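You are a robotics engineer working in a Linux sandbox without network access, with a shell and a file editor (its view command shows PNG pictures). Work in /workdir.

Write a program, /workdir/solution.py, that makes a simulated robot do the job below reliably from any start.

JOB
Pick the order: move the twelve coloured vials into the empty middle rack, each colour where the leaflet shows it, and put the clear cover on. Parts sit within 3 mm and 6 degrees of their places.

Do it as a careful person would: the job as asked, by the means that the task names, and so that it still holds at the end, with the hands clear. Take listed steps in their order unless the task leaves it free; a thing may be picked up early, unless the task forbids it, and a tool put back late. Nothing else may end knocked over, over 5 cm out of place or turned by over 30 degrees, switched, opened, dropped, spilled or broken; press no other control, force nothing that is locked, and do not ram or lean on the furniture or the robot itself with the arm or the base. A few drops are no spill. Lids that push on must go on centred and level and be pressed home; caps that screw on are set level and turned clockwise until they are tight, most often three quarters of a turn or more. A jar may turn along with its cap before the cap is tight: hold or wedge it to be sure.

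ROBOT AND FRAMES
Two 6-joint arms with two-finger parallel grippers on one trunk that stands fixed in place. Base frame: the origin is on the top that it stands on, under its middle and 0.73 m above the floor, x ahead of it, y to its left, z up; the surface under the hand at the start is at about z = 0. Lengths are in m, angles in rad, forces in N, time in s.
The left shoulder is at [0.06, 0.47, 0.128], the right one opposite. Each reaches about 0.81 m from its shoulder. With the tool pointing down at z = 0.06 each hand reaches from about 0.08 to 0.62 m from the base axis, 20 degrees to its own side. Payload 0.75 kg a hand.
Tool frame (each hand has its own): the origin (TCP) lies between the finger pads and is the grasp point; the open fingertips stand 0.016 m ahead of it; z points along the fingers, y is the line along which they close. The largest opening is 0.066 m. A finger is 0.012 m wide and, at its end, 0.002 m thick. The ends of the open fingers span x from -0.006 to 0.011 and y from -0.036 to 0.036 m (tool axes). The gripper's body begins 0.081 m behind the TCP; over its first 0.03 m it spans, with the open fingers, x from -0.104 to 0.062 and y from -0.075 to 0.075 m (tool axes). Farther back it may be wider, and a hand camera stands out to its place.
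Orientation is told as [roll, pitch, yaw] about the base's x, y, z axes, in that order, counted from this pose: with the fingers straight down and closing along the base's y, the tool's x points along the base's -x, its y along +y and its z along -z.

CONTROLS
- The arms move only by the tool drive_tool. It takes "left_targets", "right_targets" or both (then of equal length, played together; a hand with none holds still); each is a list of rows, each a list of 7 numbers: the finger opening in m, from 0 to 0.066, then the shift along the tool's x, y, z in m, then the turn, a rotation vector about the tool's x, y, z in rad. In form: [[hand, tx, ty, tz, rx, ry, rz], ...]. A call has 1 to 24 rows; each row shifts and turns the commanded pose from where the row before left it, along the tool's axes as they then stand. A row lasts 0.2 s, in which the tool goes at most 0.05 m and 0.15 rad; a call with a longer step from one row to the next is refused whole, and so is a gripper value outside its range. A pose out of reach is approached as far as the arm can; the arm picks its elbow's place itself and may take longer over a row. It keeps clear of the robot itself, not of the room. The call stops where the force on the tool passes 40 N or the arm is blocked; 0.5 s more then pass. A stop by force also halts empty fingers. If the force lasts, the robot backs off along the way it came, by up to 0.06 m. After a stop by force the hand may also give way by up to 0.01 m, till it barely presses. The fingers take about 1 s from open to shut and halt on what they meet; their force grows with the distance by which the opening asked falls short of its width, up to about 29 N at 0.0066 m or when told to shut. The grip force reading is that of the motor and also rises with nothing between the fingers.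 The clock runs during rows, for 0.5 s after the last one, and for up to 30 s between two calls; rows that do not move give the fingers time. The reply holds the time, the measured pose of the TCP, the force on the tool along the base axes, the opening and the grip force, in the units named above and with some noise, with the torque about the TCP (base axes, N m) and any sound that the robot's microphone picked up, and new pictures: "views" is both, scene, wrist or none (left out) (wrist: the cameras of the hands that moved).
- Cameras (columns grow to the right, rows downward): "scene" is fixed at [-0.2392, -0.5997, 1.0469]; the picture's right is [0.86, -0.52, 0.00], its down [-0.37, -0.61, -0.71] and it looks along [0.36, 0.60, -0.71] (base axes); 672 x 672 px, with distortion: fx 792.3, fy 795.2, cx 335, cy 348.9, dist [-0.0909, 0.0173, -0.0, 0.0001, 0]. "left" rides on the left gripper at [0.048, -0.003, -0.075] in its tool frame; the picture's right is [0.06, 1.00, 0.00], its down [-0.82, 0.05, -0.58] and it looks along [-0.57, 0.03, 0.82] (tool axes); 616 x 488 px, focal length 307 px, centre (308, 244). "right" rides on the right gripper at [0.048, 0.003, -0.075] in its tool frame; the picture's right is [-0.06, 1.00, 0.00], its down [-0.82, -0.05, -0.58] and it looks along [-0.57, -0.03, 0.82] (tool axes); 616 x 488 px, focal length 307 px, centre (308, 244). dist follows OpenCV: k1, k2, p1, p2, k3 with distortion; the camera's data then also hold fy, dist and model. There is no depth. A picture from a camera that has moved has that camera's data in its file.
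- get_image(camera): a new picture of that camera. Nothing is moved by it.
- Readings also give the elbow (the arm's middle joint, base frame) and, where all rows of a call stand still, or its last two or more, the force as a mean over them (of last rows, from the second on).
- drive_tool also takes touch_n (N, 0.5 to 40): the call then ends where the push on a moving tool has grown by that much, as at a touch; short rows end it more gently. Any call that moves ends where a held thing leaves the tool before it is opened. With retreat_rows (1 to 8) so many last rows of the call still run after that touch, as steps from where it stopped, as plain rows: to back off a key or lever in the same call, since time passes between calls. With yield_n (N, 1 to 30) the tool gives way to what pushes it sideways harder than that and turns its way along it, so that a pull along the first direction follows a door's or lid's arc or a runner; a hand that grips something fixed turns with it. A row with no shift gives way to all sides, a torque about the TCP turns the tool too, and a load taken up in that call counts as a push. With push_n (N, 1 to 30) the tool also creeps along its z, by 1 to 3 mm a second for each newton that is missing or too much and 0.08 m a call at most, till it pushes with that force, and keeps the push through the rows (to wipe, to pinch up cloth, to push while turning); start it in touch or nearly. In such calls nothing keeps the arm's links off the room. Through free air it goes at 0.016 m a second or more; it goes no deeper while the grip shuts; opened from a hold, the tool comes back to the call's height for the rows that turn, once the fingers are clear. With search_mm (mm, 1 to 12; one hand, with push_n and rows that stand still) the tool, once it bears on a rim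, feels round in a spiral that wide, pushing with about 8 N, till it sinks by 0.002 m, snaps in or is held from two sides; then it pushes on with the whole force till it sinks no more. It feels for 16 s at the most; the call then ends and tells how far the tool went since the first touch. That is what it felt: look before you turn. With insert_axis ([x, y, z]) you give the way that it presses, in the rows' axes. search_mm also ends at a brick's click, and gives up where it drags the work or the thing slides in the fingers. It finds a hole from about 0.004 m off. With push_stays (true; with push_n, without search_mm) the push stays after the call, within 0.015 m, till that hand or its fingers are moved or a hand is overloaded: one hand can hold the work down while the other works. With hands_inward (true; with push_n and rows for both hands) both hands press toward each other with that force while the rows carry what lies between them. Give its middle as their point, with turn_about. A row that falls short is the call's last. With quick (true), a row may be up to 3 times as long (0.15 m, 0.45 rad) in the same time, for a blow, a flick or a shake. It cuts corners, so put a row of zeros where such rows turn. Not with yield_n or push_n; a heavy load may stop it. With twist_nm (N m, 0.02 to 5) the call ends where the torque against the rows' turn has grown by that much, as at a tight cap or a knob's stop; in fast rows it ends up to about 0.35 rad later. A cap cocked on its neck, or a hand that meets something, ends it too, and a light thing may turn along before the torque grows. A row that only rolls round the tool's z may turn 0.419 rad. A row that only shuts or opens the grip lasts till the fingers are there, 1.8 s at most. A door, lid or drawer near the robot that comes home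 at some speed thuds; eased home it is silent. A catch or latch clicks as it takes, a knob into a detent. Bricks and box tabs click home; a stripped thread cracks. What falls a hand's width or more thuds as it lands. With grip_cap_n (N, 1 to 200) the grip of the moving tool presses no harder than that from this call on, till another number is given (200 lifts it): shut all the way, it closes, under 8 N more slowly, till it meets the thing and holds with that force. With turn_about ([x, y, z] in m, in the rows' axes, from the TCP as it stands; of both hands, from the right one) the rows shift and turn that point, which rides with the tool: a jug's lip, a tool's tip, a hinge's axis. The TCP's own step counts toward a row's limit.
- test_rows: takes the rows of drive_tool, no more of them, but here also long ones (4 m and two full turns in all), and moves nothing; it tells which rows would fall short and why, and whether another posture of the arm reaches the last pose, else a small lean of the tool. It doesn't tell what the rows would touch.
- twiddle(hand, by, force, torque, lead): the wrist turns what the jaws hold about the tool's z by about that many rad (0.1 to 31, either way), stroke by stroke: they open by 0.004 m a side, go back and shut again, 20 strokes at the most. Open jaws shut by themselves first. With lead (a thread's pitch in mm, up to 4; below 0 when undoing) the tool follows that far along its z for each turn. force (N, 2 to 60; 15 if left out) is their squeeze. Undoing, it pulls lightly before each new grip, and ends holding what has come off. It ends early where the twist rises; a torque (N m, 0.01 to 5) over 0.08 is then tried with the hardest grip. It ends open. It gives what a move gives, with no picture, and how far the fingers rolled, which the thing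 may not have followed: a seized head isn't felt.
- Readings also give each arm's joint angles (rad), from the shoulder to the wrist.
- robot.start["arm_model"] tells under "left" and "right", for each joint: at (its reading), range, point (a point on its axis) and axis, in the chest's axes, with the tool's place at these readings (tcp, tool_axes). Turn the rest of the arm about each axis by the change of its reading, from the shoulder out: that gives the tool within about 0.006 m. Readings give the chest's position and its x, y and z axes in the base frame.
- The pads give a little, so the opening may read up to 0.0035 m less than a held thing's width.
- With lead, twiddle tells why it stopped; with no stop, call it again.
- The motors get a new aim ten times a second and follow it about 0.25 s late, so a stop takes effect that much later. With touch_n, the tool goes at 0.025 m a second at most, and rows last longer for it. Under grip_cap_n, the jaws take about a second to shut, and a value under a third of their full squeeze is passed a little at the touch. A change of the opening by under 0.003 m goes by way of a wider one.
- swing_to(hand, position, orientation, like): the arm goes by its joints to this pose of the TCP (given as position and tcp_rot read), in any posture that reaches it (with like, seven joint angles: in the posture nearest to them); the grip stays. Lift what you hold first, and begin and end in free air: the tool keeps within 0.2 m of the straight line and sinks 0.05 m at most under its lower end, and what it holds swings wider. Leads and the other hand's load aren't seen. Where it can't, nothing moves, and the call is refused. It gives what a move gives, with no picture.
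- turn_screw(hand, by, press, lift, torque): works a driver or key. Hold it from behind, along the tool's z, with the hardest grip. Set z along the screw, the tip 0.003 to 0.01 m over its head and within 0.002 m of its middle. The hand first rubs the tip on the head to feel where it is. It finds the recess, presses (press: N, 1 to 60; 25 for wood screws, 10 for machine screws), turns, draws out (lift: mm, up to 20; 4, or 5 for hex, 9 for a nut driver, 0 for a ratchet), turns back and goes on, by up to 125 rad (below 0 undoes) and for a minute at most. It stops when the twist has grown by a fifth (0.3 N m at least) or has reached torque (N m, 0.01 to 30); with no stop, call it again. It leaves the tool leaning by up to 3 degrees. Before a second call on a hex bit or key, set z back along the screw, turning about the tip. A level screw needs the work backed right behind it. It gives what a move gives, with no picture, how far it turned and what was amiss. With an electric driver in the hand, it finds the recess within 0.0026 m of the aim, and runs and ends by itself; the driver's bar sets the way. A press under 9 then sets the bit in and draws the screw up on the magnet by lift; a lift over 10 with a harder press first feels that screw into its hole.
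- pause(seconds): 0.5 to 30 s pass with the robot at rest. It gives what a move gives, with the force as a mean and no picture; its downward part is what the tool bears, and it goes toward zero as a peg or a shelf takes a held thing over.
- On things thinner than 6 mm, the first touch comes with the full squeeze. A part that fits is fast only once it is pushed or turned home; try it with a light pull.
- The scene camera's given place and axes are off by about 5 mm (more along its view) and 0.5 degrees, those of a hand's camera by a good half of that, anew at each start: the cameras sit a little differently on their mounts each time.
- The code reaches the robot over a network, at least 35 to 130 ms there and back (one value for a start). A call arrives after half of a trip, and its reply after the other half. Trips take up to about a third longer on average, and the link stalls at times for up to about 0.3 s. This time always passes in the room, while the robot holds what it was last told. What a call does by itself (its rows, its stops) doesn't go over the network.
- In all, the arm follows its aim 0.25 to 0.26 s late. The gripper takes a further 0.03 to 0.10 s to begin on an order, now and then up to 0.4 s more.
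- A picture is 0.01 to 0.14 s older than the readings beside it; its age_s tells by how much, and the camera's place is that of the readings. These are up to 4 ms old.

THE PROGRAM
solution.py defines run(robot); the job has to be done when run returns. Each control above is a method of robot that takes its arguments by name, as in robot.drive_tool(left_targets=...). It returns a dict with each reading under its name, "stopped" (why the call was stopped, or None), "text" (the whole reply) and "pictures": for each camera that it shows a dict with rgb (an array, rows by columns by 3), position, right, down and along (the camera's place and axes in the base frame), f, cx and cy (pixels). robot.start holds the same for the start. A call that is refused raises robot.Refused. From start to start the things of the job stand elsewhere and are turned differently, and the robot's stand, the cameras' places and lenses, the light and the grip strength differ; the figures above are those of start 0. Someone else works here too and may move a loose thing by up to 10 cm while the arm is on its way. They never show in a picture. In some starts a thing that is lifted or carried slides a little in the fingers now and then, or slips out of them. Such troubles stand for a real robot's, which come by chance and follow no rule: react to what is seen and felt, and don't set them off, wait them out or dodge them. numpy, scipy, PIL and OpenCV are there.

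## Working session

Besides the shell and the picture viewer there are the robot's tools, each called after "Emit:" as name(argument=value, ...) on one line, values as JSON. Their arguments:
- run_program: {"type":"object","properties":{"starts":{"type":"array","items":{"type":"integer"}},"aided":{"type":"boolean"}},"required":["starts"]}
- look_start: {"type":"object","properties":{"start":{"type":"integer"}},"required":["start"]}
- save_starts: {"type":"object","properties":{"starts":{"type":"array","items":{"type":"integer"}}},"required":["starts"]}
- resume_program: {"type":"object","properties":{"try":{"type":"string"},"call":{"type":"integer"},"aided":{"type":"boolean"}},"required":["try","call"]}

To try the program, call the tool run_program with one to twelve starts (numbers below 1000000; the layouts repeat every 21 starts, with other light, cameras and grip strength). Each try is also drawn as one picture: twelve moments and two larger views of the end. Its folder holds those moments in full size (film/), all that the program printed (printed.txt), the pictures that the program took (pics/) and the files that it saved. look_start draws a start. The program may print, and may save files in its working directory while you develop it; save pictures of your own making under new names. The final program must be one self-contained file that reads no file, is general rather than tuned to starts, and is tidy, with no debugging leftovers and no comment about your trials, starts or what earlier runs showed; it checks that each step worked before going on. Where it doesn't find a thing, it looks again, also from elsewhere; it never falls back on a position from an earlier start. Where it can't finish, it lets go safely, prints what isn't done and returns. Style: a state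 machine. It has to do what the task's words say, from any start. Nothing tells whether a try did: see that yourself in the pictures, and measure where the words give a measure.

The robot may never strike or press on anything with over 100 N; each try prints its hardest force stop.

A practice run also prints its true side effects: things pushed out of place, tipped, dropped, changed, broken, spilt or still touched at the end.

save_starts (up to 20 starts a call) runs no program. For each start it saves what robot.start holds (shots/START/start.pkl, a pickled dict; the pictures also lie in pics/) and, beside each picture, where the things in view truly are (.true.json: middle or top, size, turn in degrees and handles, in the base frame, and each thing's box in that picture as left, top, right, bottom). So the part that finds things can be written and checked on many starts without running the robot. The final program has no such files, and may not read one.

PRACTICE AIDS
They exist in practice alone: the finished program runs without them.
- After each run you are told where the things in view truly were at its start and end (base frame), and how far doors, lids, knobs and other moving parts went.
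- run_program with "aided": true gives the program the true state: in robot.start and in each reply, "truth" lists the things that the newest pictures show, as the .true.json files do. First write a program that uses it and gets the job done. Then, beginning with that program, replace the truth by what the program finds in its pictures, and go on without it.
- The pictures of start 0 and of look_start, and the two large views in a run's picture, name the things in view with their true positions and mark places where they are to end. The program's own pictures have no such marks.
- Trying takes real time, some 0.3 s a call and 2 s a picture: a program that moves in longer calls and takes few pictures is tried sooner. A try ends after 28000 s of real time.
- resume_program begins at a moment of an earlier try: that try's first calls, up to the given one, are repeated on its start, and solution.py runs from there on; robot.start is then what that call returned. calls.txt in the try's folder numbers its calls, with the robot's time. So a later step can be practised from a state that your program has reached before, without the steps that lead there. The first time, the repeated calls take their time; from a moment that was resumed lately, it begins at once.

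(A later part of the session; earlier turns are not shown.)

View /workdir/tmp/show.png

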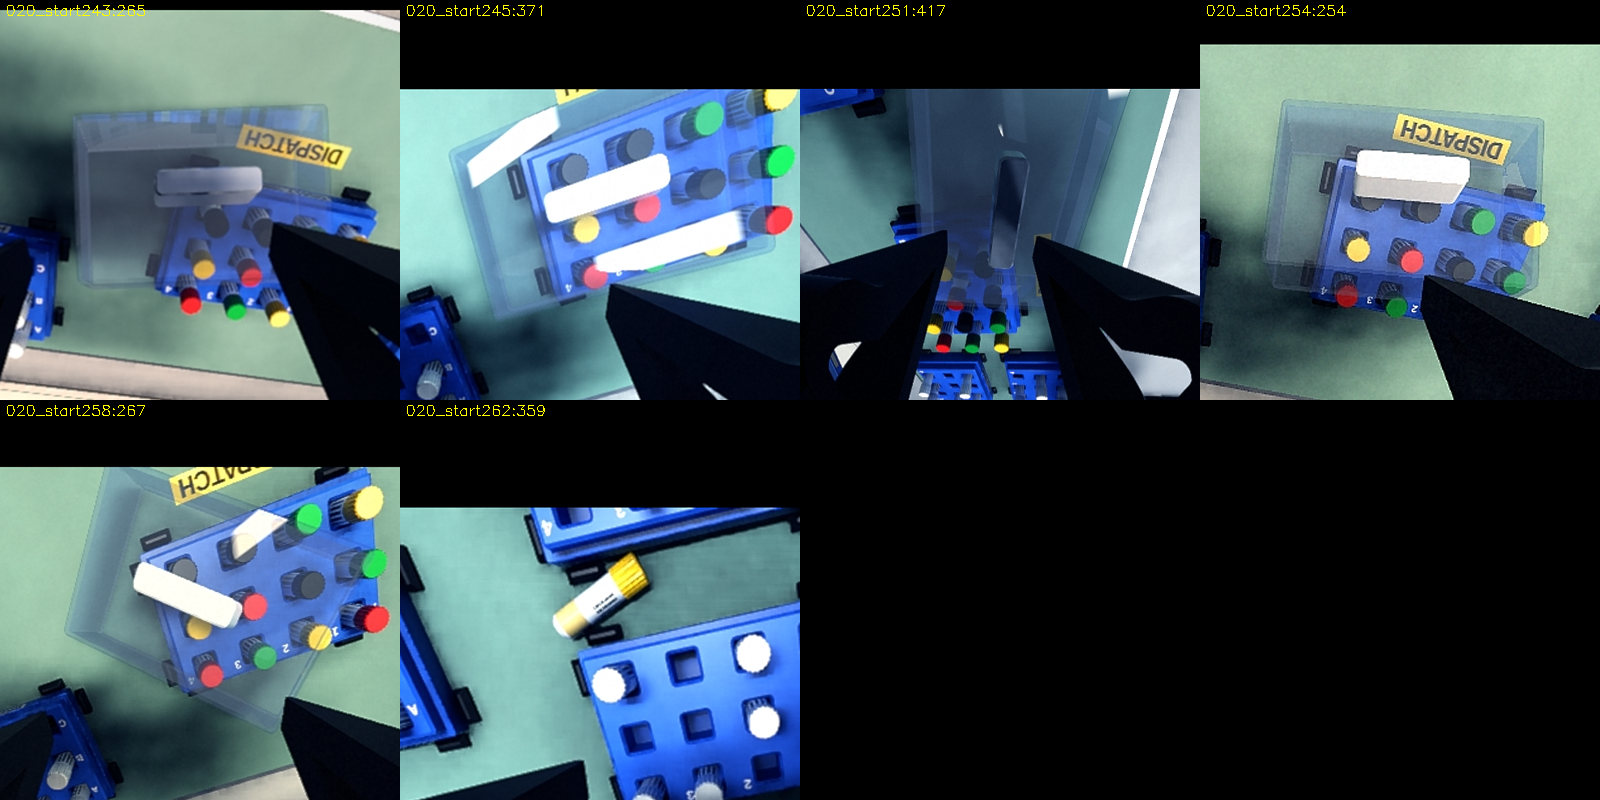

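```bash
cd /workdir; ls; wc -l src/*.py; cat src/a_head.py src/b_view.py src/c_arm.py
```

```text
build.py
dev.py
exp
pics
runs
shots
solution.py
src
start0
tmp
tools.py
   78 src/a_head.py
  248 src/b_view.py
  259 src/c_arm.py
   36 src/d_board.py
  143 src/e_room.py
  347 src/f_vials.py
  101 src/g_leaflet.py
   95 src/h_cover.py
  158 src/i_plan.py
  429 src/j_job.py
 1894 total
import itertools
from dataclasses import dataclass
from enum import Enum, auto

import cv2
import numpy as np
from scipy.optimize import linear_sum_assignment
from scipy.spatial.transform import Rotation

# ----------------------------------------------------------------------------------------------
# Sizes (m). The world frame is the picking board's: origin on the table under the middle rack,
# x towards the leaflet, z up.
# ----------------------------------------------------------------------------------------------
UP = np.array([0.0, 0.0, 1.0])
BOARD_HALF, BOARD_TOP = np.array([0.135, 0.310]), 0.008
MAT_HALF = np.array([0.130, 0.305])
LABEL_CENTRE, LABEL_HALF = np.array([-0.0658, 0.0]), np.array([0.0066, 0.0352])
RACKS = np.array([[0.0, 0.0], [0.06, 0.20], [-0.06, 0.20], [0.06, -0.20]])  # the middle one first
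RACK_HALF, RACK_LEDGE = np.array([0.0427, 0.0637]), 0.024
DECK_HALF, RACK_TOP = np.array([0.0387, 0.0598]), 0.033
CLIPS = (((0.0465, 0.0515), (0.0035, 0.0095)), ((0.0305, 0.0675), (0.0095, 0.0035)))  # centre, half size
WELL_GRID = np.array([[x, y] for x in (0.027, 0.0, -0.027) for y in (0.045, 0.015, -0.015, -0.045)])
WELLS = (RACKS[:, None] + WELL_GRID).reshape(-1, 2)  # 0..11: the middle rack, A1 to C4
WELL_HALF, WELL_CHAMFER, WELL_FLOOR = 0.0063, 0.0015, 0.011
VIAL_LENGTH, CAP_LENGTH, CAP_RADIUS, TUBE_RADIUS = 0.048, 0.014, 0.0065, 0.0061


def unit(v):
    return v / (np.linalg.norm(v, axis=-1, keepdims=True) + 1e-12)


def ramp(x, low, high):
    return np.clip((x - low) / (high - low), 0, 1)


def turn(rotvec):
    return Rotation.from_rotvec(rotvec).as_matrix()


def rotvec(matrix):
    return Rotation.from_matrix(matrix).as_rotvec()


def rot_z(angle):
    return turn(np.multiply.outer(angle, UP))


def rot_y(angle):
    return turn(np.multiply.outer(angle, [0.0, 1.0, 0.0]))


@dataclass
class Pose:
    """A rigid placement: position p and axes R (as columns)."""
    p: np.ndarray
    R: np.ndarray

    def __matmul__(self, other):
        return Pose(self.p + self.R @ other.p, self.R @ other.R)

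    def inverse(self):
        return Pose(-self.R.T @ self.p, self.R.T)

    def apply(self, points):
        return np.asarray(points) @ self.R.T + self.p

    def local(self, points):
        return (np.asarray(points) - self.p) @ self.R

    def shifted(self, shift):
        return Pose(self.p + shift, self.R)

    def nudged(self, step):
        """Shifted by step[:3] and turned on the spot by step[3:], both in the outer axes."""
        return Pose(self.p + step[:3], turn(step[3:]) @ self.R)

    def step_to(self, other):
        return np.r_[other.p - self.p, rotvec(other.R @ self.R.T)]


# ----------------------------------------------------------------------------------------------
# Pictures and edges
# ----------------------------------------------------------------------------------------------
def sample(image, uv):
    """The image's values at pixel positions of any shape (..., 2)."""
    flat = np.ascontiguousarray(uv, np.float32).reshape(-1, 2)
    count = len(flat)
    flat = np.concatenate([flat, np.zeros((1024 - count % 1024, 2), np.float32)])
    values = cv2.remap(image, flat.reshape(-1, 1024, 2), None, cv2.INTER_LINEAR,
                       borderMode=cv2.BORDER_REPLICATE)
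    return values.reshape(-1, *image.shape[2:])[:count].reshape(uv.shape[:-1] + image.shape[2:])


class View:
    """A picture, its lens and the camera's pose."""

    def __init__(self, picture):
        self.rgb = np.asarray(picture["rgb"], np.uint8)
        self.focal = np.array([picture["f"], picture.get("fy", picture["f"])], float)
        self.centre = np.array([picture["cx"], picture["cy"]]) - 0.5
        self.radial = np.asarray(picture.get("dist", (0.0, 0.0)), float)[:2]
        axes = np.stack([picture["right"], picture["down"], picture["along"]], axis=1)
        self.pose = Pose(np.array(picture["position"], float), turn(rotvec(axes)))
        self.free = np.ones(self.rgb.shape[:2], np.uint8)  # 0 where the hand hides the scene
        self.located, self.shades = False, None

    def project(self, points, pose=None):
        x = (pose or self.pose).local(points)
        flat = x[..., :2] / np.maximum(x[..., 2:], 1e-3)
        r2 = np.minimum((flat ** 2).sum(-1, keepdims=True), 2.0)
        return flat * (1 + self.radial[0] * r2 + self.radial[1] * r2 ** 2) * self.focal + self.centre

    def ray(self, uv):
        flat = (np.asarray(uv, float) - self.centre) / self.focal
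        r2 = (flat ** 2).sum(-1, keepdims=True)
        flat = flat / (1 + self.radial[0] * r2 + self.radial[1] * r2 ** 2)
        return unit(np.concatenate([flat, np.ones_like(r2)], -1)) @ self.pose.R.T

    def on_level(self, uv, height):
        ray = self.ray(uv)
        return self.pose.p + ray * (height - self.pose.p[2]) / np.minimum(ray[..., 2:], -1e-3)

    def shows(self, uv, margin=3):
        rows, columns = self.free.shape
        inside = (uv >= margin).all(-1) & (uv[..., 0] < columns - margin) & (uv[..., 1] < rows - margin)
        at = np.clip(uv, 0, (columns - 1, rows - 1)).astype(int)
        return inside & (self.free[at[..., 1], at[..., 0]] > 0)

    def faces(self, point):
        """Whether it shows the point from near by and from above."""
        sight = point - self.pose.p
        return self.shows(self.project(point)) and np.linalg.norm(sight) < 0.4 and unit(sight)[2] < -0.5

    def hide(self, points, margin):
        """Marks what lies behind a convex body as hidden."""
        hull = cv2.convexHull(np.clip(self.project(points), -3000, 3000).astype(np.int32))
        cv2.fillConvexPoly(self.free, hull, 0)
        cv2.polylines(self.free, [hull], True, 0, 2 * margin + 1)

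    def pixel_jacobian(self, points):
        """How the points' pixels move as the camera is nudged: (n, 2, 6)."""
        base = self.project(points)
        return np.stack([self.project(points, self.pose.nudged(1e-6 * e)) - base for e in np.eye(6)], -1) / 1e-6


def log_colour(rgb):
    return np.log(np.asarray(rgb, np.float32) + 14.0)


def blueness(rgb):
    log = log_colour(rgb)
    return log[..., 2] - np.maximum(log[..., 1], log[..., 0])


def greenness(rgb):
    return log_colour(rgb) @ np.float32([-0.5, 1.0, -0.5])


def edge_profiles(image, a, b, normal, reach, along=5):
    """Values across each pixel segment a-b, from -reach to reach along its normal."""
    middle = a[:, None] + np.linspace(0.1, 0.9, along)[:, None] * (b - a)[:, None]
    grid = middle[:, None] + np.arange(-reach, reach + 1)[:, None, None] * normal[:, None, None]
    return sample(image, grid).mean(2)


def peak_offsets(strength, sharp):
    """Per row, the best peak of strength: its sub-pixel offset from the middle (by sharp) and height."""
    rows = np.arange(len(strength))
    at = strength[:, 2:-2].argmax(1) + 2
    height = strength[rows, at]
    at += sharp[rows[:, None], at[:, None] + [-1, 0, 1]].argmax(1) - 1
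    left, top, right = (sharp[rows, at + k] for k in (-1, 0, 1))
    fine = np.clip(0.5 * (left - right) / np.minimum(left - 2 * top + right, -1e-6), -0.7, 0.7)
    return at + fine - (strength.shape[1] - 1) / 2, height


def outward_normals(a, b, outside):
    direction = unit(b - a)
    normal = np.stack([-direction[:, 1], direction[:, 0]], 1)
    return normal * np.sign(((outside - a) * normal).sum(1, keepdims=True))


def robust_step(jacobian, offsets, weights, information, pull, scale):
    """Least squares jacobian @ step = offsets that ignores outliers, drawn towards pull by a prior."""
    step = np.zeros(jacobian.shape[1])
    for width in (3 * scale, 2 * scale, scale, scale):
        w = weights / (1 + ((offsets - jacobian @ step) / width) ** 2) ** 2
        gained = jacobian.T * w @ jacobian
        step = np.linalg.solve(gained + information, jacobian.T @ (w * offsets) + information @ pull)
    return step, gained


# ----------------------------------------------------------------------------------------------
# Where a camera is, from the edges of the racks and the board
# ----------------------------------------------------------------------------------------------
OUTLINE, WELL_RIM, MAT_EDGE, LABEL_EDGE = ALL_EDGES = range(4)
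SIDES = ((0, 1), (0, -1), (1, 1), (1, -1))  # axis and sign of a rectangle's sides


def board_edges(eye):
    """Short pieces of the edges seen from eye: both ends, a point outside, and the kind."""
    pieces = []

    def add(centre, axis, sign, out, height, half, count, kind):
        piece = np.zeros((count, 10))
        cuts = np.linspace(-half, half, count + 1) + centre[1 - axis]
        piece[:, [axis, 3 + axis, 6 + axis]] = centre[axis] + sign * np.array([out, out, out + 0.003])
        piece[:, [1 - axis, 4 - axis, 7 - axis]] = np.stack([cuts[:-1], cuts[1:], cuts[:-1]], 1)
        piece[:, [2, 5, 8, 9]] = height, height, height, kind
        pieces.append(piece)

    for axis, sign in SIDES:
        def bearing(centre, out, height):
            return (out - sign * (eye[axis] - centre[axis])) / (eye[2] - height)

        for centre in RACKS:
            out, height, half = max(
                (DECK_HALF[axis], RACK_TOP - 0.0003, DECK_HALF[1 - axis] - 0.003),
                (RACK_HALF[axis], RACK_LEDGE, DECK_HALF[1 - axis] - 0.003),
                (RACK_HALF[axis], BOARD_TOP, RACK_HALF[1 - axis] - 0.024),
                key=lambda edge: bearing(centre, edge[0], edge[1]))
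            add(centre, axis, sign, out, height, half, round(half / 0.005), OUTLINE)
        for centre in WELLS:
            out, height = min((WELL_HALF, RACK_TOP - WELL_CHAMFER), (WELL_HALF + WELL_CHAMFER, RACK_TOP),
                              key=lambda edge: bearing(centre, *edge))
            add(centre, axis, sign, out, height, 0.0055, 1, WELL_RIM)
        add((0, 0), axis, sign, MAT_HALF[axis], BOARD_TOP + 0.0003, MAT_HALF[1 - axis] - 0.008,
            round(MAT_HALF[1 - axis] / 0.01), MAT_EDGE)
        add(LABEL_CENTRE, axis, sign, LABEL_HALF[axis], BOARD_TOP, LABEL_HALF[1 - axis] - 0.001,
            round(LABEL_HALF[1 - axis] / 0.006), LABEL_EDGE)
    pieces = np.concatenate(pieces)
    return pieces[:, 0:3], pieces[:, 3:6], pieces[:, 6:9], pieces[:, 9].astype(int)


def edge_strengths(colours, kind):
    """How much each step along the colour profiles looks like an edge of its kind, and its sharp form."""
    def fall(values, gap):
        padded = np.pad(values, ((0, 0), (gap, gap)), "edge")
        return padded[:, :-2 * gap] - padded[:, 2 * gap:]

    blue, green, light = blueness(colours), greenness(colours), log_colour(colours[..., 2])
    inside, outside = np.roll(blue, 2, axis=1), np.roll(blue, -2, axis=1)
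    warm = log_colour(colours[..., 0]) - light
    plain_blue = colours[..., 2] - colours[..., 1]
    strengths = (fall(blue, 1) / 0.3 * np.clip((inside - 0.15) / 0.2, 0, 1) * np.clip((0.6 - outside) / 0.2, 0, 1),
                 -fall(light, 1) / 0.4 * np.clip((outside - 0.2) / 0.2, 0, 1) * np.clip((inside - 0.25) / 0.2, 0, 1),
                 fall(green, 1) / 0.1 * np.clip((np.roll(green, 2, axis=1) - 0.03) / 0.05, 0, 1),
                 fall(warm, 1) / 0.3 * np.clip((np.roll(warm, 2, axis=1) - 0.15) / 0.2, 0, 1))
    sharps = (fall(plain_blue, 1), -fall(colours[..., 2], 1), fall(colours @ [-0.5, 1.0, -0.5], 1),
              fall(colours[..., 0] - colours[..., 2], 1))
    return np.choose(kind[:, None], strengths), np.choose(kind[:, None], sharps)


def behind_vials(eye, points, vials):
    """Whether the points are hidden from eye by the upright vials at (x, y, top)."""
    hidden = np.zeros(len(points), bool)
    for x, y, top in vials:
        far = (eye[:2] - points[:, :2]) * np.clip((top - points[:, 2:]) / (eye[2] - points[:, 2:]), 0, 1)
        to = np.array([x, y]) - points[:, :2]
        share = np.clip((to * far).sum(1) / ((far ** 2).sum(1) + 1e-12), 0, 1)
        hidden |= np.linalg.norm(to - share[:, None] * far, axis=1) < CAP_RADIUS + 0.001
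    return hidden


def measure_edges(view, image, reach, vials, kinds):
    a3, b3, outside, kind = board_edges(view.pose.p)
    a, b, middle = view.project(a3), view.project(b3), (a3 + b3) / 2
    normal = outward_normals(a, b, view.project(outside))
    use = np.isin(kind, kinds) & (view.pose.local(middle)[:, 2] > 0.03) & (np.linalg.norm(b - a, axis=1) > 4)
    use &= unit(view.pose.p - middle)[:, 2] > 0.35
    for end, side in itertools.product((a, b), (-3, 3)):
        use &= view.shows(end + side * normal, 1)
    use[use] = ~behind_vials(view.pose.p, middle[use], vials)
    colours = edge_profiles(image, a[use], b[use], normal[use], reach + 2)
    strength, sharp = edge_strengths(colours, kind[use])
    jacobian = np.einsum("ni,nij->nj", normal[use], view.pixel_jacobian(middle[use]))
    return strength, sharp, jacobian, kind[use], middle[use]


def locate_camera(view, spread, vials=()):
    """Corrects view.pose, given as off by the covariance spread. Returns the information gained or None."""
    guess, image = view.pose, view.rgb.astype(np.float32)
    information = np.linalg.inv(spread)
    strength, _, jacobian, _, _ = measure_edges(view, image, 2, vials, ALL_EDGES)
    if len(jacobian) < 10:
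        return None
    reach = int(np.clip(3 * np.percentile(np.sqrt(((jacobian @ spread) * jacobian).sum(1)), 80), 6, 70))
    kinds = (OUTLINE, MAT_EDGE, LABEL_EDGE) if reach > 14 else ALL_EDGES
    strength, _, jacobian, _, _ = measure_edges(view, image, reach, vials, kinds)
    view.pose = view.pose.nudged(best_nudge(np.clip(strength, 0, 1), jacobian, spread))
    for reach, scale in ((8, 3.0), (5, 1.5), (3, 0.9), (3, 0.7)):
        strength, sharp, jacobian, kind, middle = measure_edges(view, image, reach, vials, ALL_EDGES)
        near = 1 - 0.5 * np.linspace(-1, 1, strength.shape[1]) ** 2
        offsets, height = peak_offsets(np.minimum(strength, 1 + 0.1 * strength) * near, sharp)
        weights = np.clip(2 * height - 0.5, 0, 1) * np.where(kind == MAT_EDGE, 0.5, 1.5)
        step, gained = robust_step(jacobian, offsets, weights, information, view.pose.step_to(guess), scale)
        view.pose = view.pose.nudged(step)
    agree = (weights > 0.2) & (np.abs(offsets - jacobian @ step) < 1.0)
    view.debug = (middle, kind, offsets - jacobian @ step, weights, agree)
    view.located = bool(agree.sum() >= 10 and agree.mean() > 0.3)
    if not view.located:
        view.pose = guess
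    return gained if view.located else None


def best_nudge(strength, jacobian, spread):
    """The step, likely under spread, that puts most edges on strong places: a random search that narrows."""
    if len(strength) == 0:
        return np.zeros(len(spread))
    rng, root = np.random.default_rng(0), np.linalg.cholesky(spread)
    moves, rows = jacobian @ root, np.arange(len(strength))
< truncated lines 335-342 >
...atenate([pool, tries + rng.standard_normal(tries.shape) @ scatter.T])
        at = np.clip(np.rint(tries @ moves.T).astype(int) + half, 0, 2 * half)
        score = wide[rows, at].sum(1) - 0.3 * (tries ** 2).sum(1)
        pool = tries[np.argsort(-score)[:30]]
        scatter = np.linalg.cholesky(np.linalg.inv(
            moves.T @ moves / (len(moves) * (0.4 * blur) ** 2) + 4 * np.eye(len(spread))))
        blur *= 0.7
    return root @ pool[0]


# ----------------------------------------------------------------------------------------------
# An arm: its kinematics, their calibration from the pictures, and its moves
# ----------------------------------------------------------------------------------------------
TOOL_DOWN = np.diag([-1.0, 1.0, -1.0])
UPPER_ARM, FOREARM, HAND, ELBOW_SET = 0.30594, 0.3, 0.1997, 0.1974
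JOINT_LOW = np.array([-2.9, -1.0, 0.30, -2.2, 0.30, -2.85])
JOINT_HIGH = np.array([2.9, 1.36, 2.65, 2.2, 2.12, 2.85])
JOINT_RESERVE, STRETCHED = 0.07, 0.18  # how far a move may pass those limits; the elbow's least angle
JOINT_SLACK = np.array([0.0025, 0.014, 0.006, 0.0025, 0.0035, 0.003])  # half the dead band that friction makes
DRAG = {-1: 5.5, 1: 8.5}  # the most force (N) that friction feigns on the way down and up
FINGERTIP = np.array([0.0033, 0.0, 0.016])  # the middle between the fingertips, in the tool frame
WIDE_OPEN = 0.066
# Doubt about: the board's place (6), joint zeros (6), joint sag (5), the tool on the wrist (6).
CALIBRATION_DOUBT = np.r_[0.016, 0.016, 0.001, 0.002, 0.002, 0.02, 0.025, 0.015, 0.025, 0.06, 0.03, 0.05,
                          [0.01] * 5, [0.001] * 3, [0.005] * 3]
LOCAL_DOUBT = np.r_[[0.0006] * 3, [0.003] * 3]


class Trouble(Exception):
    """A step did not work; the state machine decides how to go on."""


class OutOfReach(Trouble):
    """An arm cannot get to a pose; it has touched nothing."""


def finger_section(depth, opening, side):
    """The four corners of a finger's cross-section at some depth behind its tip (tool frame)."""
    inner, outer = opening / 2 + 0.103 * depth, opening / 2 + 0.002 + 0.428 * depth
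    return np.array([[x, side * y, FINGERTIP[2] - depth]
                     for x in (0.0082 + 0.203 * depth, -0.0016 - 0.367 * depth) for y in (inner, outer)])


def forward(q):
    """Position and axes of the tool, and the elbow, relative to the shoulder; q is (..., 6)."""
    upper = rot_z(q[..., 0]) @ rot_y(q[..., 1])
    fore = upper @ rot_y(q[..., 2])
    axes = fore @ rot_z(q[..., 3]) @ rot_y(q[..., 4]) @ rot_z(q[..., 5])
    elbow = upper[..., 2] * UPPER_ARM
    return elbow + fore[..., 2] * FOREARM + axes[..., 2] * HAND, axes, elbow


def backward(position, axes):
    """Joint angles for a tool pose relative to the shoulder; a stretched elbow where it is out of reach."""
    wrist = position - axes[..., 2] * HAND
    waist = np.arctan2(wrist[..., 1], wrist[..., 0])
    cosine = ((wrist ** 2).sum(-1) - UPPER_ARM ** 2 - FOREARM ** 2) / (2 * UPPER_ARM * FOREARM)
    elbow = np.arccos(np.clip(cosine, -1, np.cos(STRETCHED)))
    shoulder = (np.arctan2(np.hypot(wrist[..., 0], wrist[..., 1]), wrist[..., 2])
                - np.arctan2(FOREARM * np.sin(elbow), UPPER_ARM + FOREARM * np.cos(elbow)))
    m = np.swapaxes(rot_z(waist) @ rot_y(shoulder + elbow), -1, -2) @ axes
    return np.stack([waist, shoulder, elbow, np.arctan2(m[..., 1, 2], m[..., 0, 2]),
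                     np.arccos(np.clip(m[..., 2, 2], -1, 1)), np.arctan2(m[..., 2, 1], -m[..., 2, 0])], -1)


def joint_margin(q):
    return np.minimum(q - JOINT_LOW, JOINT_HIGH - q).min(-1)


def joint_errors(calibration, q):
    """How far the joints truly are from their readings: a zero each, and sag under gravity."""
    slope = q[..., 1] + q[..., 2]
    sag = calibration[12:17]
    errors = np.zeros(q.shape) + calibration[6:12]
    errors[..., 1] += sag[0] * np.sin(q[..., 1]) + sag[1] * np.sin(slope)
    errors[..., 2] += sag[2] * np.sin(slope)
    errors[..., 3] += sag[3] * np.sin(slope) * np.sin(q[..., 3]) * np.sin(q[..., 4])
    errors[..., 4] += sag[4] * (np.cos(slope) * np.sin(q[..., 4]) + np.sin(slope) * np.cos(q[..., 3]) * np.cos(q[..., 4]))
    return errors


class Arm:
    def __init__(self, robot, side):
        self.robot, self.side = robot, side
        self.shoulder = np.array(robot.start["chest position"]) + robot.start["arm_model"][side]["point"][1]
        self.start_from(None)
        self.read(robot.start)
        self.command, self.slack, self.opening = self.q.copy(), np.zeros(6), WIDE_OPEN
        self.mount = self.reading.inverse() @ View(robot.start["pictures"][side]).pose
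        self.failures = []  # tool poses that did not work out

    def start_from(self, base):
        """Starts the calibration anew, with the robot's base at this pose in the world."""
        self.base = base
        self.calibration, self.doubt = np.zeros(len(CALIBRATION_DOUBT)), np.diag(CALIBRATION_DOUBT ** 2)
        self.local = np.zeros(6)  # what the calibration missed at the last picture

    def read(self, reply):
        self.time, self.pictures = reply["time"], dict(reply.get("pictures") or {})
        axes = Rotation.from_euler("xyz", reply[f"{self.side}_tcp_rot"]).as_matrix() @ TOOL_DOWN
        self.reading = Pose(np.array(reply[f"{self.side}_position"], float), axes)
        self.q = backward(self.reading.p - self.shoulder, axes)
        self.width, self.force = reply[f"{self.side}_opening"], reply[f"{self.side}_wrist_force"]

    # -- where the tool truly is --------------------------------------------------------------
    def frames(self, calibration=None):
        """The shoulder in the world, and the tool on the wrist."""
        x = self.calibration if calibration is None else calibration
        return (Pose(x[:3], turn(x[3:6])) @ self.base @ Pose(self.shoulder, np.eye(3)),
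                Pose(x[17:20], turn(x[20:23])))

    def modelled(self, q, calibration=None):
        x = self.calibration if calibration is None else calibration
        shoulder, on_wrist = self.frames(x)
        return shoulder @ Pose(*forward(q + joint_errors(x, q))[:2]) @ on_wrist

    @property
    def tool(self):
        return self.modelled(self.q).nudged(self.local)

    def joints_for(self, position, axes):
        """The readings at which the tool truly has these poses (one or many)."""
        shoulder, on_wrist = self.frames()
        axes = turn(-self.local[3:]) @ axes @ on_wrist.R.T
        true = backward(shoulder.local(position - self.local[:3] - axes @ on_wrist.p), shoulder.R.T @ axes)
        return true - joint_errors(self.calibration, true - joint_errors(self.calibration, true))

    def links(self, q):
        """Tool positions, tool axes and elbows in the world for many readings."""
        shoulder, on_wrist = self.frames()
        position, axes, elbow = forward(q + joint_errors(self.calibration, q))
        return (shoulder.apply(position + axes @ on_wrist.p) + self.local[:3],
                turn(self.local[3:]) @ shoulder.R @ axes @ on_wrist.R, shoulder.apply(elbow))

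    # -- seeing -------------------------------------------------------------------------------
    def picture(self):
        """The hand camera's view, from the last reply if that holds one."""
        picture = self.pictures.pop(self.side, None)
        view = View(picture or self.robot.get_image(camera=self.side)["pictures"][self.side])
        view.q, view.width = self.q, self.width
        return view

    def mask_fingers(self, view):
        view.pose = self.mount
        for side in (-1, 1):
            view.hide(np.concatenate([finger_section(d, view.width, side) for d in (0, 0.078)]), 3)
            view.hide([[x, side * (view.width / 2 + y), z] for y in (0.006, 0.037)
                       for x, z in ((0.024, -0.042), (0.027, -0.05), (0.024, -0.06), (-0.03, -0.066))], 3)

    def locate(self, view, vials):
        """Corrects the view by the board's edges, and the calibration by the view."""
        self.mask_fingers(view)
        tool = self.modelled(view.q)
        jacobian = np.stack([tool.step_to(self.modelled(view.q, self.calibration + 1e-6 * e)) / 1e-6
                             for e in np.eye(len(self.calibration))], 1)
        spread = jacobian @ self.doubt @ jacobian.T + np.diag(LOCAL_DOUBT ** 2)
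        lever = np.eye(6)
        lever[:3, 3:] = np.cross(np.eye(3), tool.R @ self.mount.p).T
        view.pose = tool @ self.mount
        gained = locate_camera(view, lever @ spread @ lever.T, vials)
        self.local = np.zeros(6)
        if gained is None:
            return False
        true = view.pose @ self.mount.inverse()
        left = np.linalg.inv(np.linalg.inv(spread) + lever.T @ gained @ lever / 2)
        gain = self.doubt @ jacobian.T @ np.linalg.inv(spread)
        view.innovation = tool.step_to(true)
        self.calibration = self.calibration + gain @ tool.step_to(true)
        self.doubt = self.doubt - gain @ (spread - left) @ gain.T + np.diag((0.004 * CALIBRATION_DOUBT) ** 2)
        self.local = self.modelled(view.q).step_to(true)
        return True

    def calibrate_mount(self, views):
        """Finds how the camera sits on the hand from the open fingers' edges in some of its pictures."""
        light = np.sort([view.rgb.max(2) for view in views], axis=0)[-2].astype(np.float32)
        view, given, pieces = views[0], self.mount, []
        for side in (-1, 1):
            tip, middle, root = (finger_section(d, self.width, side) for d in (0, 0.03, 0.045))
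            for a, b, out, count in ((tip[0], tip[2], (0, -side, 0), 2), (tip[2], root[2], (0, -side, 0), 10),
                                     (tip[1], middle[1], (1, side, 0), 10)):
                cuts = a + np.linspace(0.12, 0.9, count + 1)[:, None] * (b - a)
                pieces.append(np.stack([cuts[:-1], cuts[1:], cuts[:-1] + 0.002 * np.array(out)], 1))
        pieces = np.concatenate(pieces)
        spread = np.diag(np.r_[[0.003] * 3, [0.004] * 3] ** 2)
        view.pose = given
        for reach, scale in ((50, None), (8, 2.0), (4, 0.8), (4, 0.5)):
            a, b, outside = (view.project(pieces[:, k]) for k in range(3))
            normal = outward_normals(a, b, outside)
            values = edge_profiles(light, a, b, normal, reach)
            before, after = values[:, :-2], values[:, 2:]
            strength = np.log((after + 10) / (before + 10)) * (np.roll(before, 2, axis=1) < 90)
            jacobian = np.einsum("ni,nij->nj", normal, view.pixel_jacobian(pieces[:, :2].mean(1)))
            if scale is None:
                step = best_nudge(np.clip(strength, 0, 1), jacobian, spread)
            else:
                offsets, height = peak_offsets(strength, after - before)
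                step, _ = robust_step(jacobian, offsets, 4.0 * (height > 0.4), np.linalg.inv(spread),
                                      view.pose.step_to(given), scale)
            view.pose = view.pose.nudged(step)
        if ((height > 0.4) & (np.abs(offsets) < 1)).mean() > 0.5:
            self.mount = view.pose

    # -- moving -------------------------------------------------------------------------------
    def follow(self, path, look=False, take_up=True, stay_high=False):
        """Drives through the joint readings in path, taking up the joints' slack on the way;
        to stay high, the shoulder's slack is only ever taken up upwards."""
        rows, start, at, slack = [], self.q, self.q, self.slack
        before = first = self.command
        pose = Pose(*forward(before)[:2])
        for k, q in enumerate(path):
            ahead = path[min(k + 2, len(path) - 1)] - at
            share = take_up * np.clip(np.abs(ahead) / (0.5 * JOINT_SLACK), 0, 1) ** 2
            slack, at = slack + share * (np.sign(ahead) * JOINT_SLACK - slack), q
            lead = np.r_[slack[0], -JOINT_SLACK[1], slack[2:]] if stay_high else slack
            aim = first + q - start + lead - self.slack
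            whole = pose.step_to(Pose(*forward(aim)[:2]))
            parts = int(max(np.linalg.norm(whole[:3]) / 0.045, np.linalg.norm(whole[3:]) / 0.14)) + 1
            for part in range(1, parts + 1):
                after = Pose(*forward(before + (aim - before) * part / parts)[:2])
                step, pose = pose.inverse() @ after, after
                rows.append([float(v) for v in (self.opening, *step.p, *rotvec(step.R))])
            before = aim
        rows += [[float(self.opening)] + [0.0] * 6] * look
        for k in range(0, len(rows), 24):
            views = "wrist" if look and k + 24 >= len(rows) else "none"
            reply = self.robot.drive_tool(**{f"{self.side}_targets": rows[k:k + 24]}, views=views)
            self.read(reply)
            if reply["stopped"] or "out of reach" in reply["text"]:
                self.command, self.slack = self.q.copy(), np.zeros(6)
                raise Trouble(reply["stopped"]) if reply["stopped"] else OutOfReach(f"the {self.side} arm falls short")
        if np.abs(path - start).max() < 0.1:
            slack = lead + path[-1] - self.q
            moved = self.q - start
            slack = np.where(np.abs(moved) > 0.004, (slack + np.sign(moved) * JOINT_SLACK) / 2, slack)
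        self.command, self.slack = before, slack

    def move(self, target, pace=0.012, look=False, take_up=True, exact=True):
        """Goes to target in a straight line or, if it need not be exact, as near to that as the joints let it."""
        start = self.tool
        step = start.step_to(target)
        count = int(max(np.linalg.norm(step[:3]) / pace, np.linalg.norm(step[3:]) / 0.08)) + 1
        shares = np.arange(1, count + 1)[:, None] / count
        path = self.joints_for(start.p + shares * step[:3], turn(shares * step[3:]) @ start.R)
        reserve = max(JOINT_RESERVE, -joint_margin(self.q))
        if exact and joint_margin(path).min() < -reserve - 0.01:
            raise OutOfReach(f"the {self.side} arm cannot follow that line")
        self.follow(np.clip(path, JOINT_LOW - 2 * reserve, JOINT_HIGH + reserve), look, take_up)

    def creep(self, target, point=FINGERTIP, stride=0.003):
        """Goes down or up to target in short steps that each steer a point of the tool back onto its line.
        Stops where it feels more than friction. Returns how far it stayed short."""
        def rest():
            return target.apply(point)[2] - self.tool.apply(point)[2]

        way, strain = 1 if rest() > 0 else -1, 0.0
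        for count in range(int(abs(rest()) / stride) + 9):
            if way * rest() < 0.0007 or strain > 4:
                break
            step = way * min(abs(rest()), stride / 2 if strain else stride)
            self.move(target.shifted((step - rest()) * UP), take_up=count == 0 and way > 0)
            excess = -way * self.force[2] - DRAG[way]
            strain = strain + excess if excess > 0 else 0.0
        return max(way * rest(), 0.0)

    def grip(self, opening, look=False):
        self.opening = opening
        self.follow(self.q[None], look)
```

```bash
cd /workdir; cat src/h_cover.py
```

```text
# ----------------------------------------------------------------------------------------------
# The cover. Its pose is that of the middle of its rim, with its length along y as on the rack.
# ----------------------------------------------------------------------------------------------
COVER_HALF, COVER_TOP, COVER_WALL = np.array([0.0429, 0.0639]), 0.0405, 0.002
HANDLE_HALF, HANDLE_TOP = np.array([0.0059, 0.0238]), 0.059
COVER_OUTLINE, COVER_RIM, HANDLE_OUTLINE = range(3)


def tint(rgb):
    return log_colour(rgb) @ np.float32([-0.5, -0.5, 1.0])


@dataclass(eq=False)
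class Cover(Thing):
    pose: Pose
    spheres = np.c_[rectangle_pieces(COVER_HALF, 0.0, (7, 5), 0.0)[:, :2].reshape(-1, 3), np.zeros(48)]
    gap, play = 0.036, doubt([0.002, 0.0007, 0.0015], [0.02, 0.04, 0.02])

    @property
    def seated(self):
        return (np.hypot(*self.pose.p[:2]) < 0.0022 and abs(self.pose.p[2] - RACK_LEDGE) < 0.002
                and self.pose.R[2, 2] > np.cos(0.04) and abs(self.pose.R[0, 1]) < 0.05)

    def solids(self):
        return [Solid(Pose(self.pose.apply(UP * top / 2), self.pose.R), (*half, top / 2))
                for half, top in ((COVER_HALF, COVER_TOP), (HANDLE_HALF, HANDLE_TOP))]

    @staticmethod
    def edges(pose, eye):
        """Pieces of the outlines of box and handle, and of the rim where it shows through the lid."""
        eye, pieces, kinds = pose.local(eye), [], []
        for axis, sign in SIDES:
            beside = sign * eye[axis] > np.array([COVER_HALF[axis], HANDLE_HALF[axis]])
            wanted = [(COVER_OUTLINE, COVER_HALF, 0.0 if beside[0] else COVER_TOP - 0.0003, (12, 8)),
                      (HANDLE_OUTLINE, HANDLE_HALF, COVER_TOP if beside[1] else HANDLE_TOP - 0.0005, (7, 2))]
            if sign * eye[axis] < COVER_HALF[axis] - 0.02:
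                wanted.append((COVER_RIM, COVER_HALF - COVER_WALL, 0.0, (8, 5)))
            for kind, half, height, counts in wanted:
                pieces.append(side_pieces(half, axis, sign, height, counts[axis], 0.002 if kind == HANDLE_OUTLINE else 0.004))
                kinds += [kind] * counts[axis]
        return np.concatenate(pieces), np.array(kinds)

    @staticmethod
    def strengths(colours, kind):
        bluer, change = rise(tint(colours)), np.linalg.norm(rise(log_colour(colours)), axis=-1)
        edge = np.clip(change / 0.2, 0, 1)
        strengths = (edge * ramp(-bluer, 0.0, 0.05), edge * ramp(bluer, 0.0, 0.05), change / 0.35)
        return np.choose(kind[:, None], strengths), np.linalg.norm(rise(colours), axis=-1)


def cover_maps(views, xs, ys):
    """Over a grid, the views' mean of: the direction in which it gets bluer at the height of the cover's lid,
    and how much brighter than its surroundings it is at the height of the handle."""
    total, count = 0, 0.7
    lid, handle = grid(xs, ys, COVER_TOP + 0.006), grid(xs, ys, HANDLE_TOP + 0.004)
    for view in views:
        uv = view.project(lid)
        shown = view.shows(uv, 4) & (np.linalg.norm(lid - view.pose.p, axis=-1) < 0.33)
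        slope = np.stack(np.gradient(sample(cv2.GaussianBlur(tint(view.rgb), (0, 0), 1.5), uv)), -1)
        level = sample(log_colour(view.rgb[..., 0]), view.project(handle))
        size = np.linalg.norm(slope, axis=-1, keepdims=True)
        far_side = ((view.pose.p - lid)[..., :2] * slope).sum(-1, keepdims=True) > -0.005 * size
        maps = np.dstack([slope * far_side / (size + 0.01), np.clip((level - cv2.blur(level, (11, 11))) / 0.2, -1, 1)])
        total, count = total + maps * shown[..., None], count + shown[..., None]
    return (total / count * ~within(lid, RACKS, RACK_HALF + 0.003)[..., None]).astype(np.float32)


def find_cover(views, hints):
    """The cover, beside the racks or near one of the poses in hints; None if the views don't show it."""
    cell, reach, found = 0.003, 28, [(1.0, pose) for pose in hints]
    xs, ys = np.arange(-0.36, 0.25, cell), np.arange(-0.6, 0.6, cell)
    maps = cover_maps(views, xs, ys)
    for yaw in np.radians(np.arange(0, 180, 4)):
        template = np.zeros((2 * reach + 1, 2 * reach + 1, 3), np.float32)
        for half, counts, edge, bright in ((COVER_HALF, (80, 54), 1.0, 0.0), (HANDLE_HALF - 0.003, (40, 4), 0.0, 0.25),
                                           (HANDLE_HALF + 0.008, (30, 30), 0.0, -0.25)):
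            pieces = rectangle_pieces(half, 0.0, counts, 0.0) @ rot_z(yaw).T
            at = np.rint(pieces[:, 0] / cell).astype(int) + reach
            values = edge * unit(pieces[:, 0] - pieces[:, 2]) + bright * UP
            np.add.at(template, (at[:, 0], at[:, 1]), values / len(pieces))
        score = cv2.matchTemplate(maps, template, cv2.TM_CCORR)
        for i, j in np.argwhere((score == cv2.dilate(score, np.ones((15, 15)))) & (score > 0.15)):
            found.append((score[i, j], Pose(np.array([xs[i + reach], ys[j + reach], 0.006]), rot_z(yaw))))
    best, tried = (0.45, None), []
    for _, pose in sorted(found, key=lambda entry: -entry[0]):
        if len(tried) < 48 and all(np.linalg.norm(other.step_to(pose) * [1, 1, 1, 0, 0, 0.1]) > 0.015 for other in tried):
            tried.append(pose)
            cover, near = Cover(pose), [view for view in views if np.linalg.norm(view.pose.p - pose.p) < 0.37]
            if near and cover.refit(near, doubt(0.003, [0.05, 0.05, 0.04])) > 0.25:
                share = cover.refit(near, doubt(0.001, 0.02))
                cover.debug = (_, share, len(tried))
                best = max(best, (share, cover), key=lambda entry: entry[0])
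    return best[1]
```

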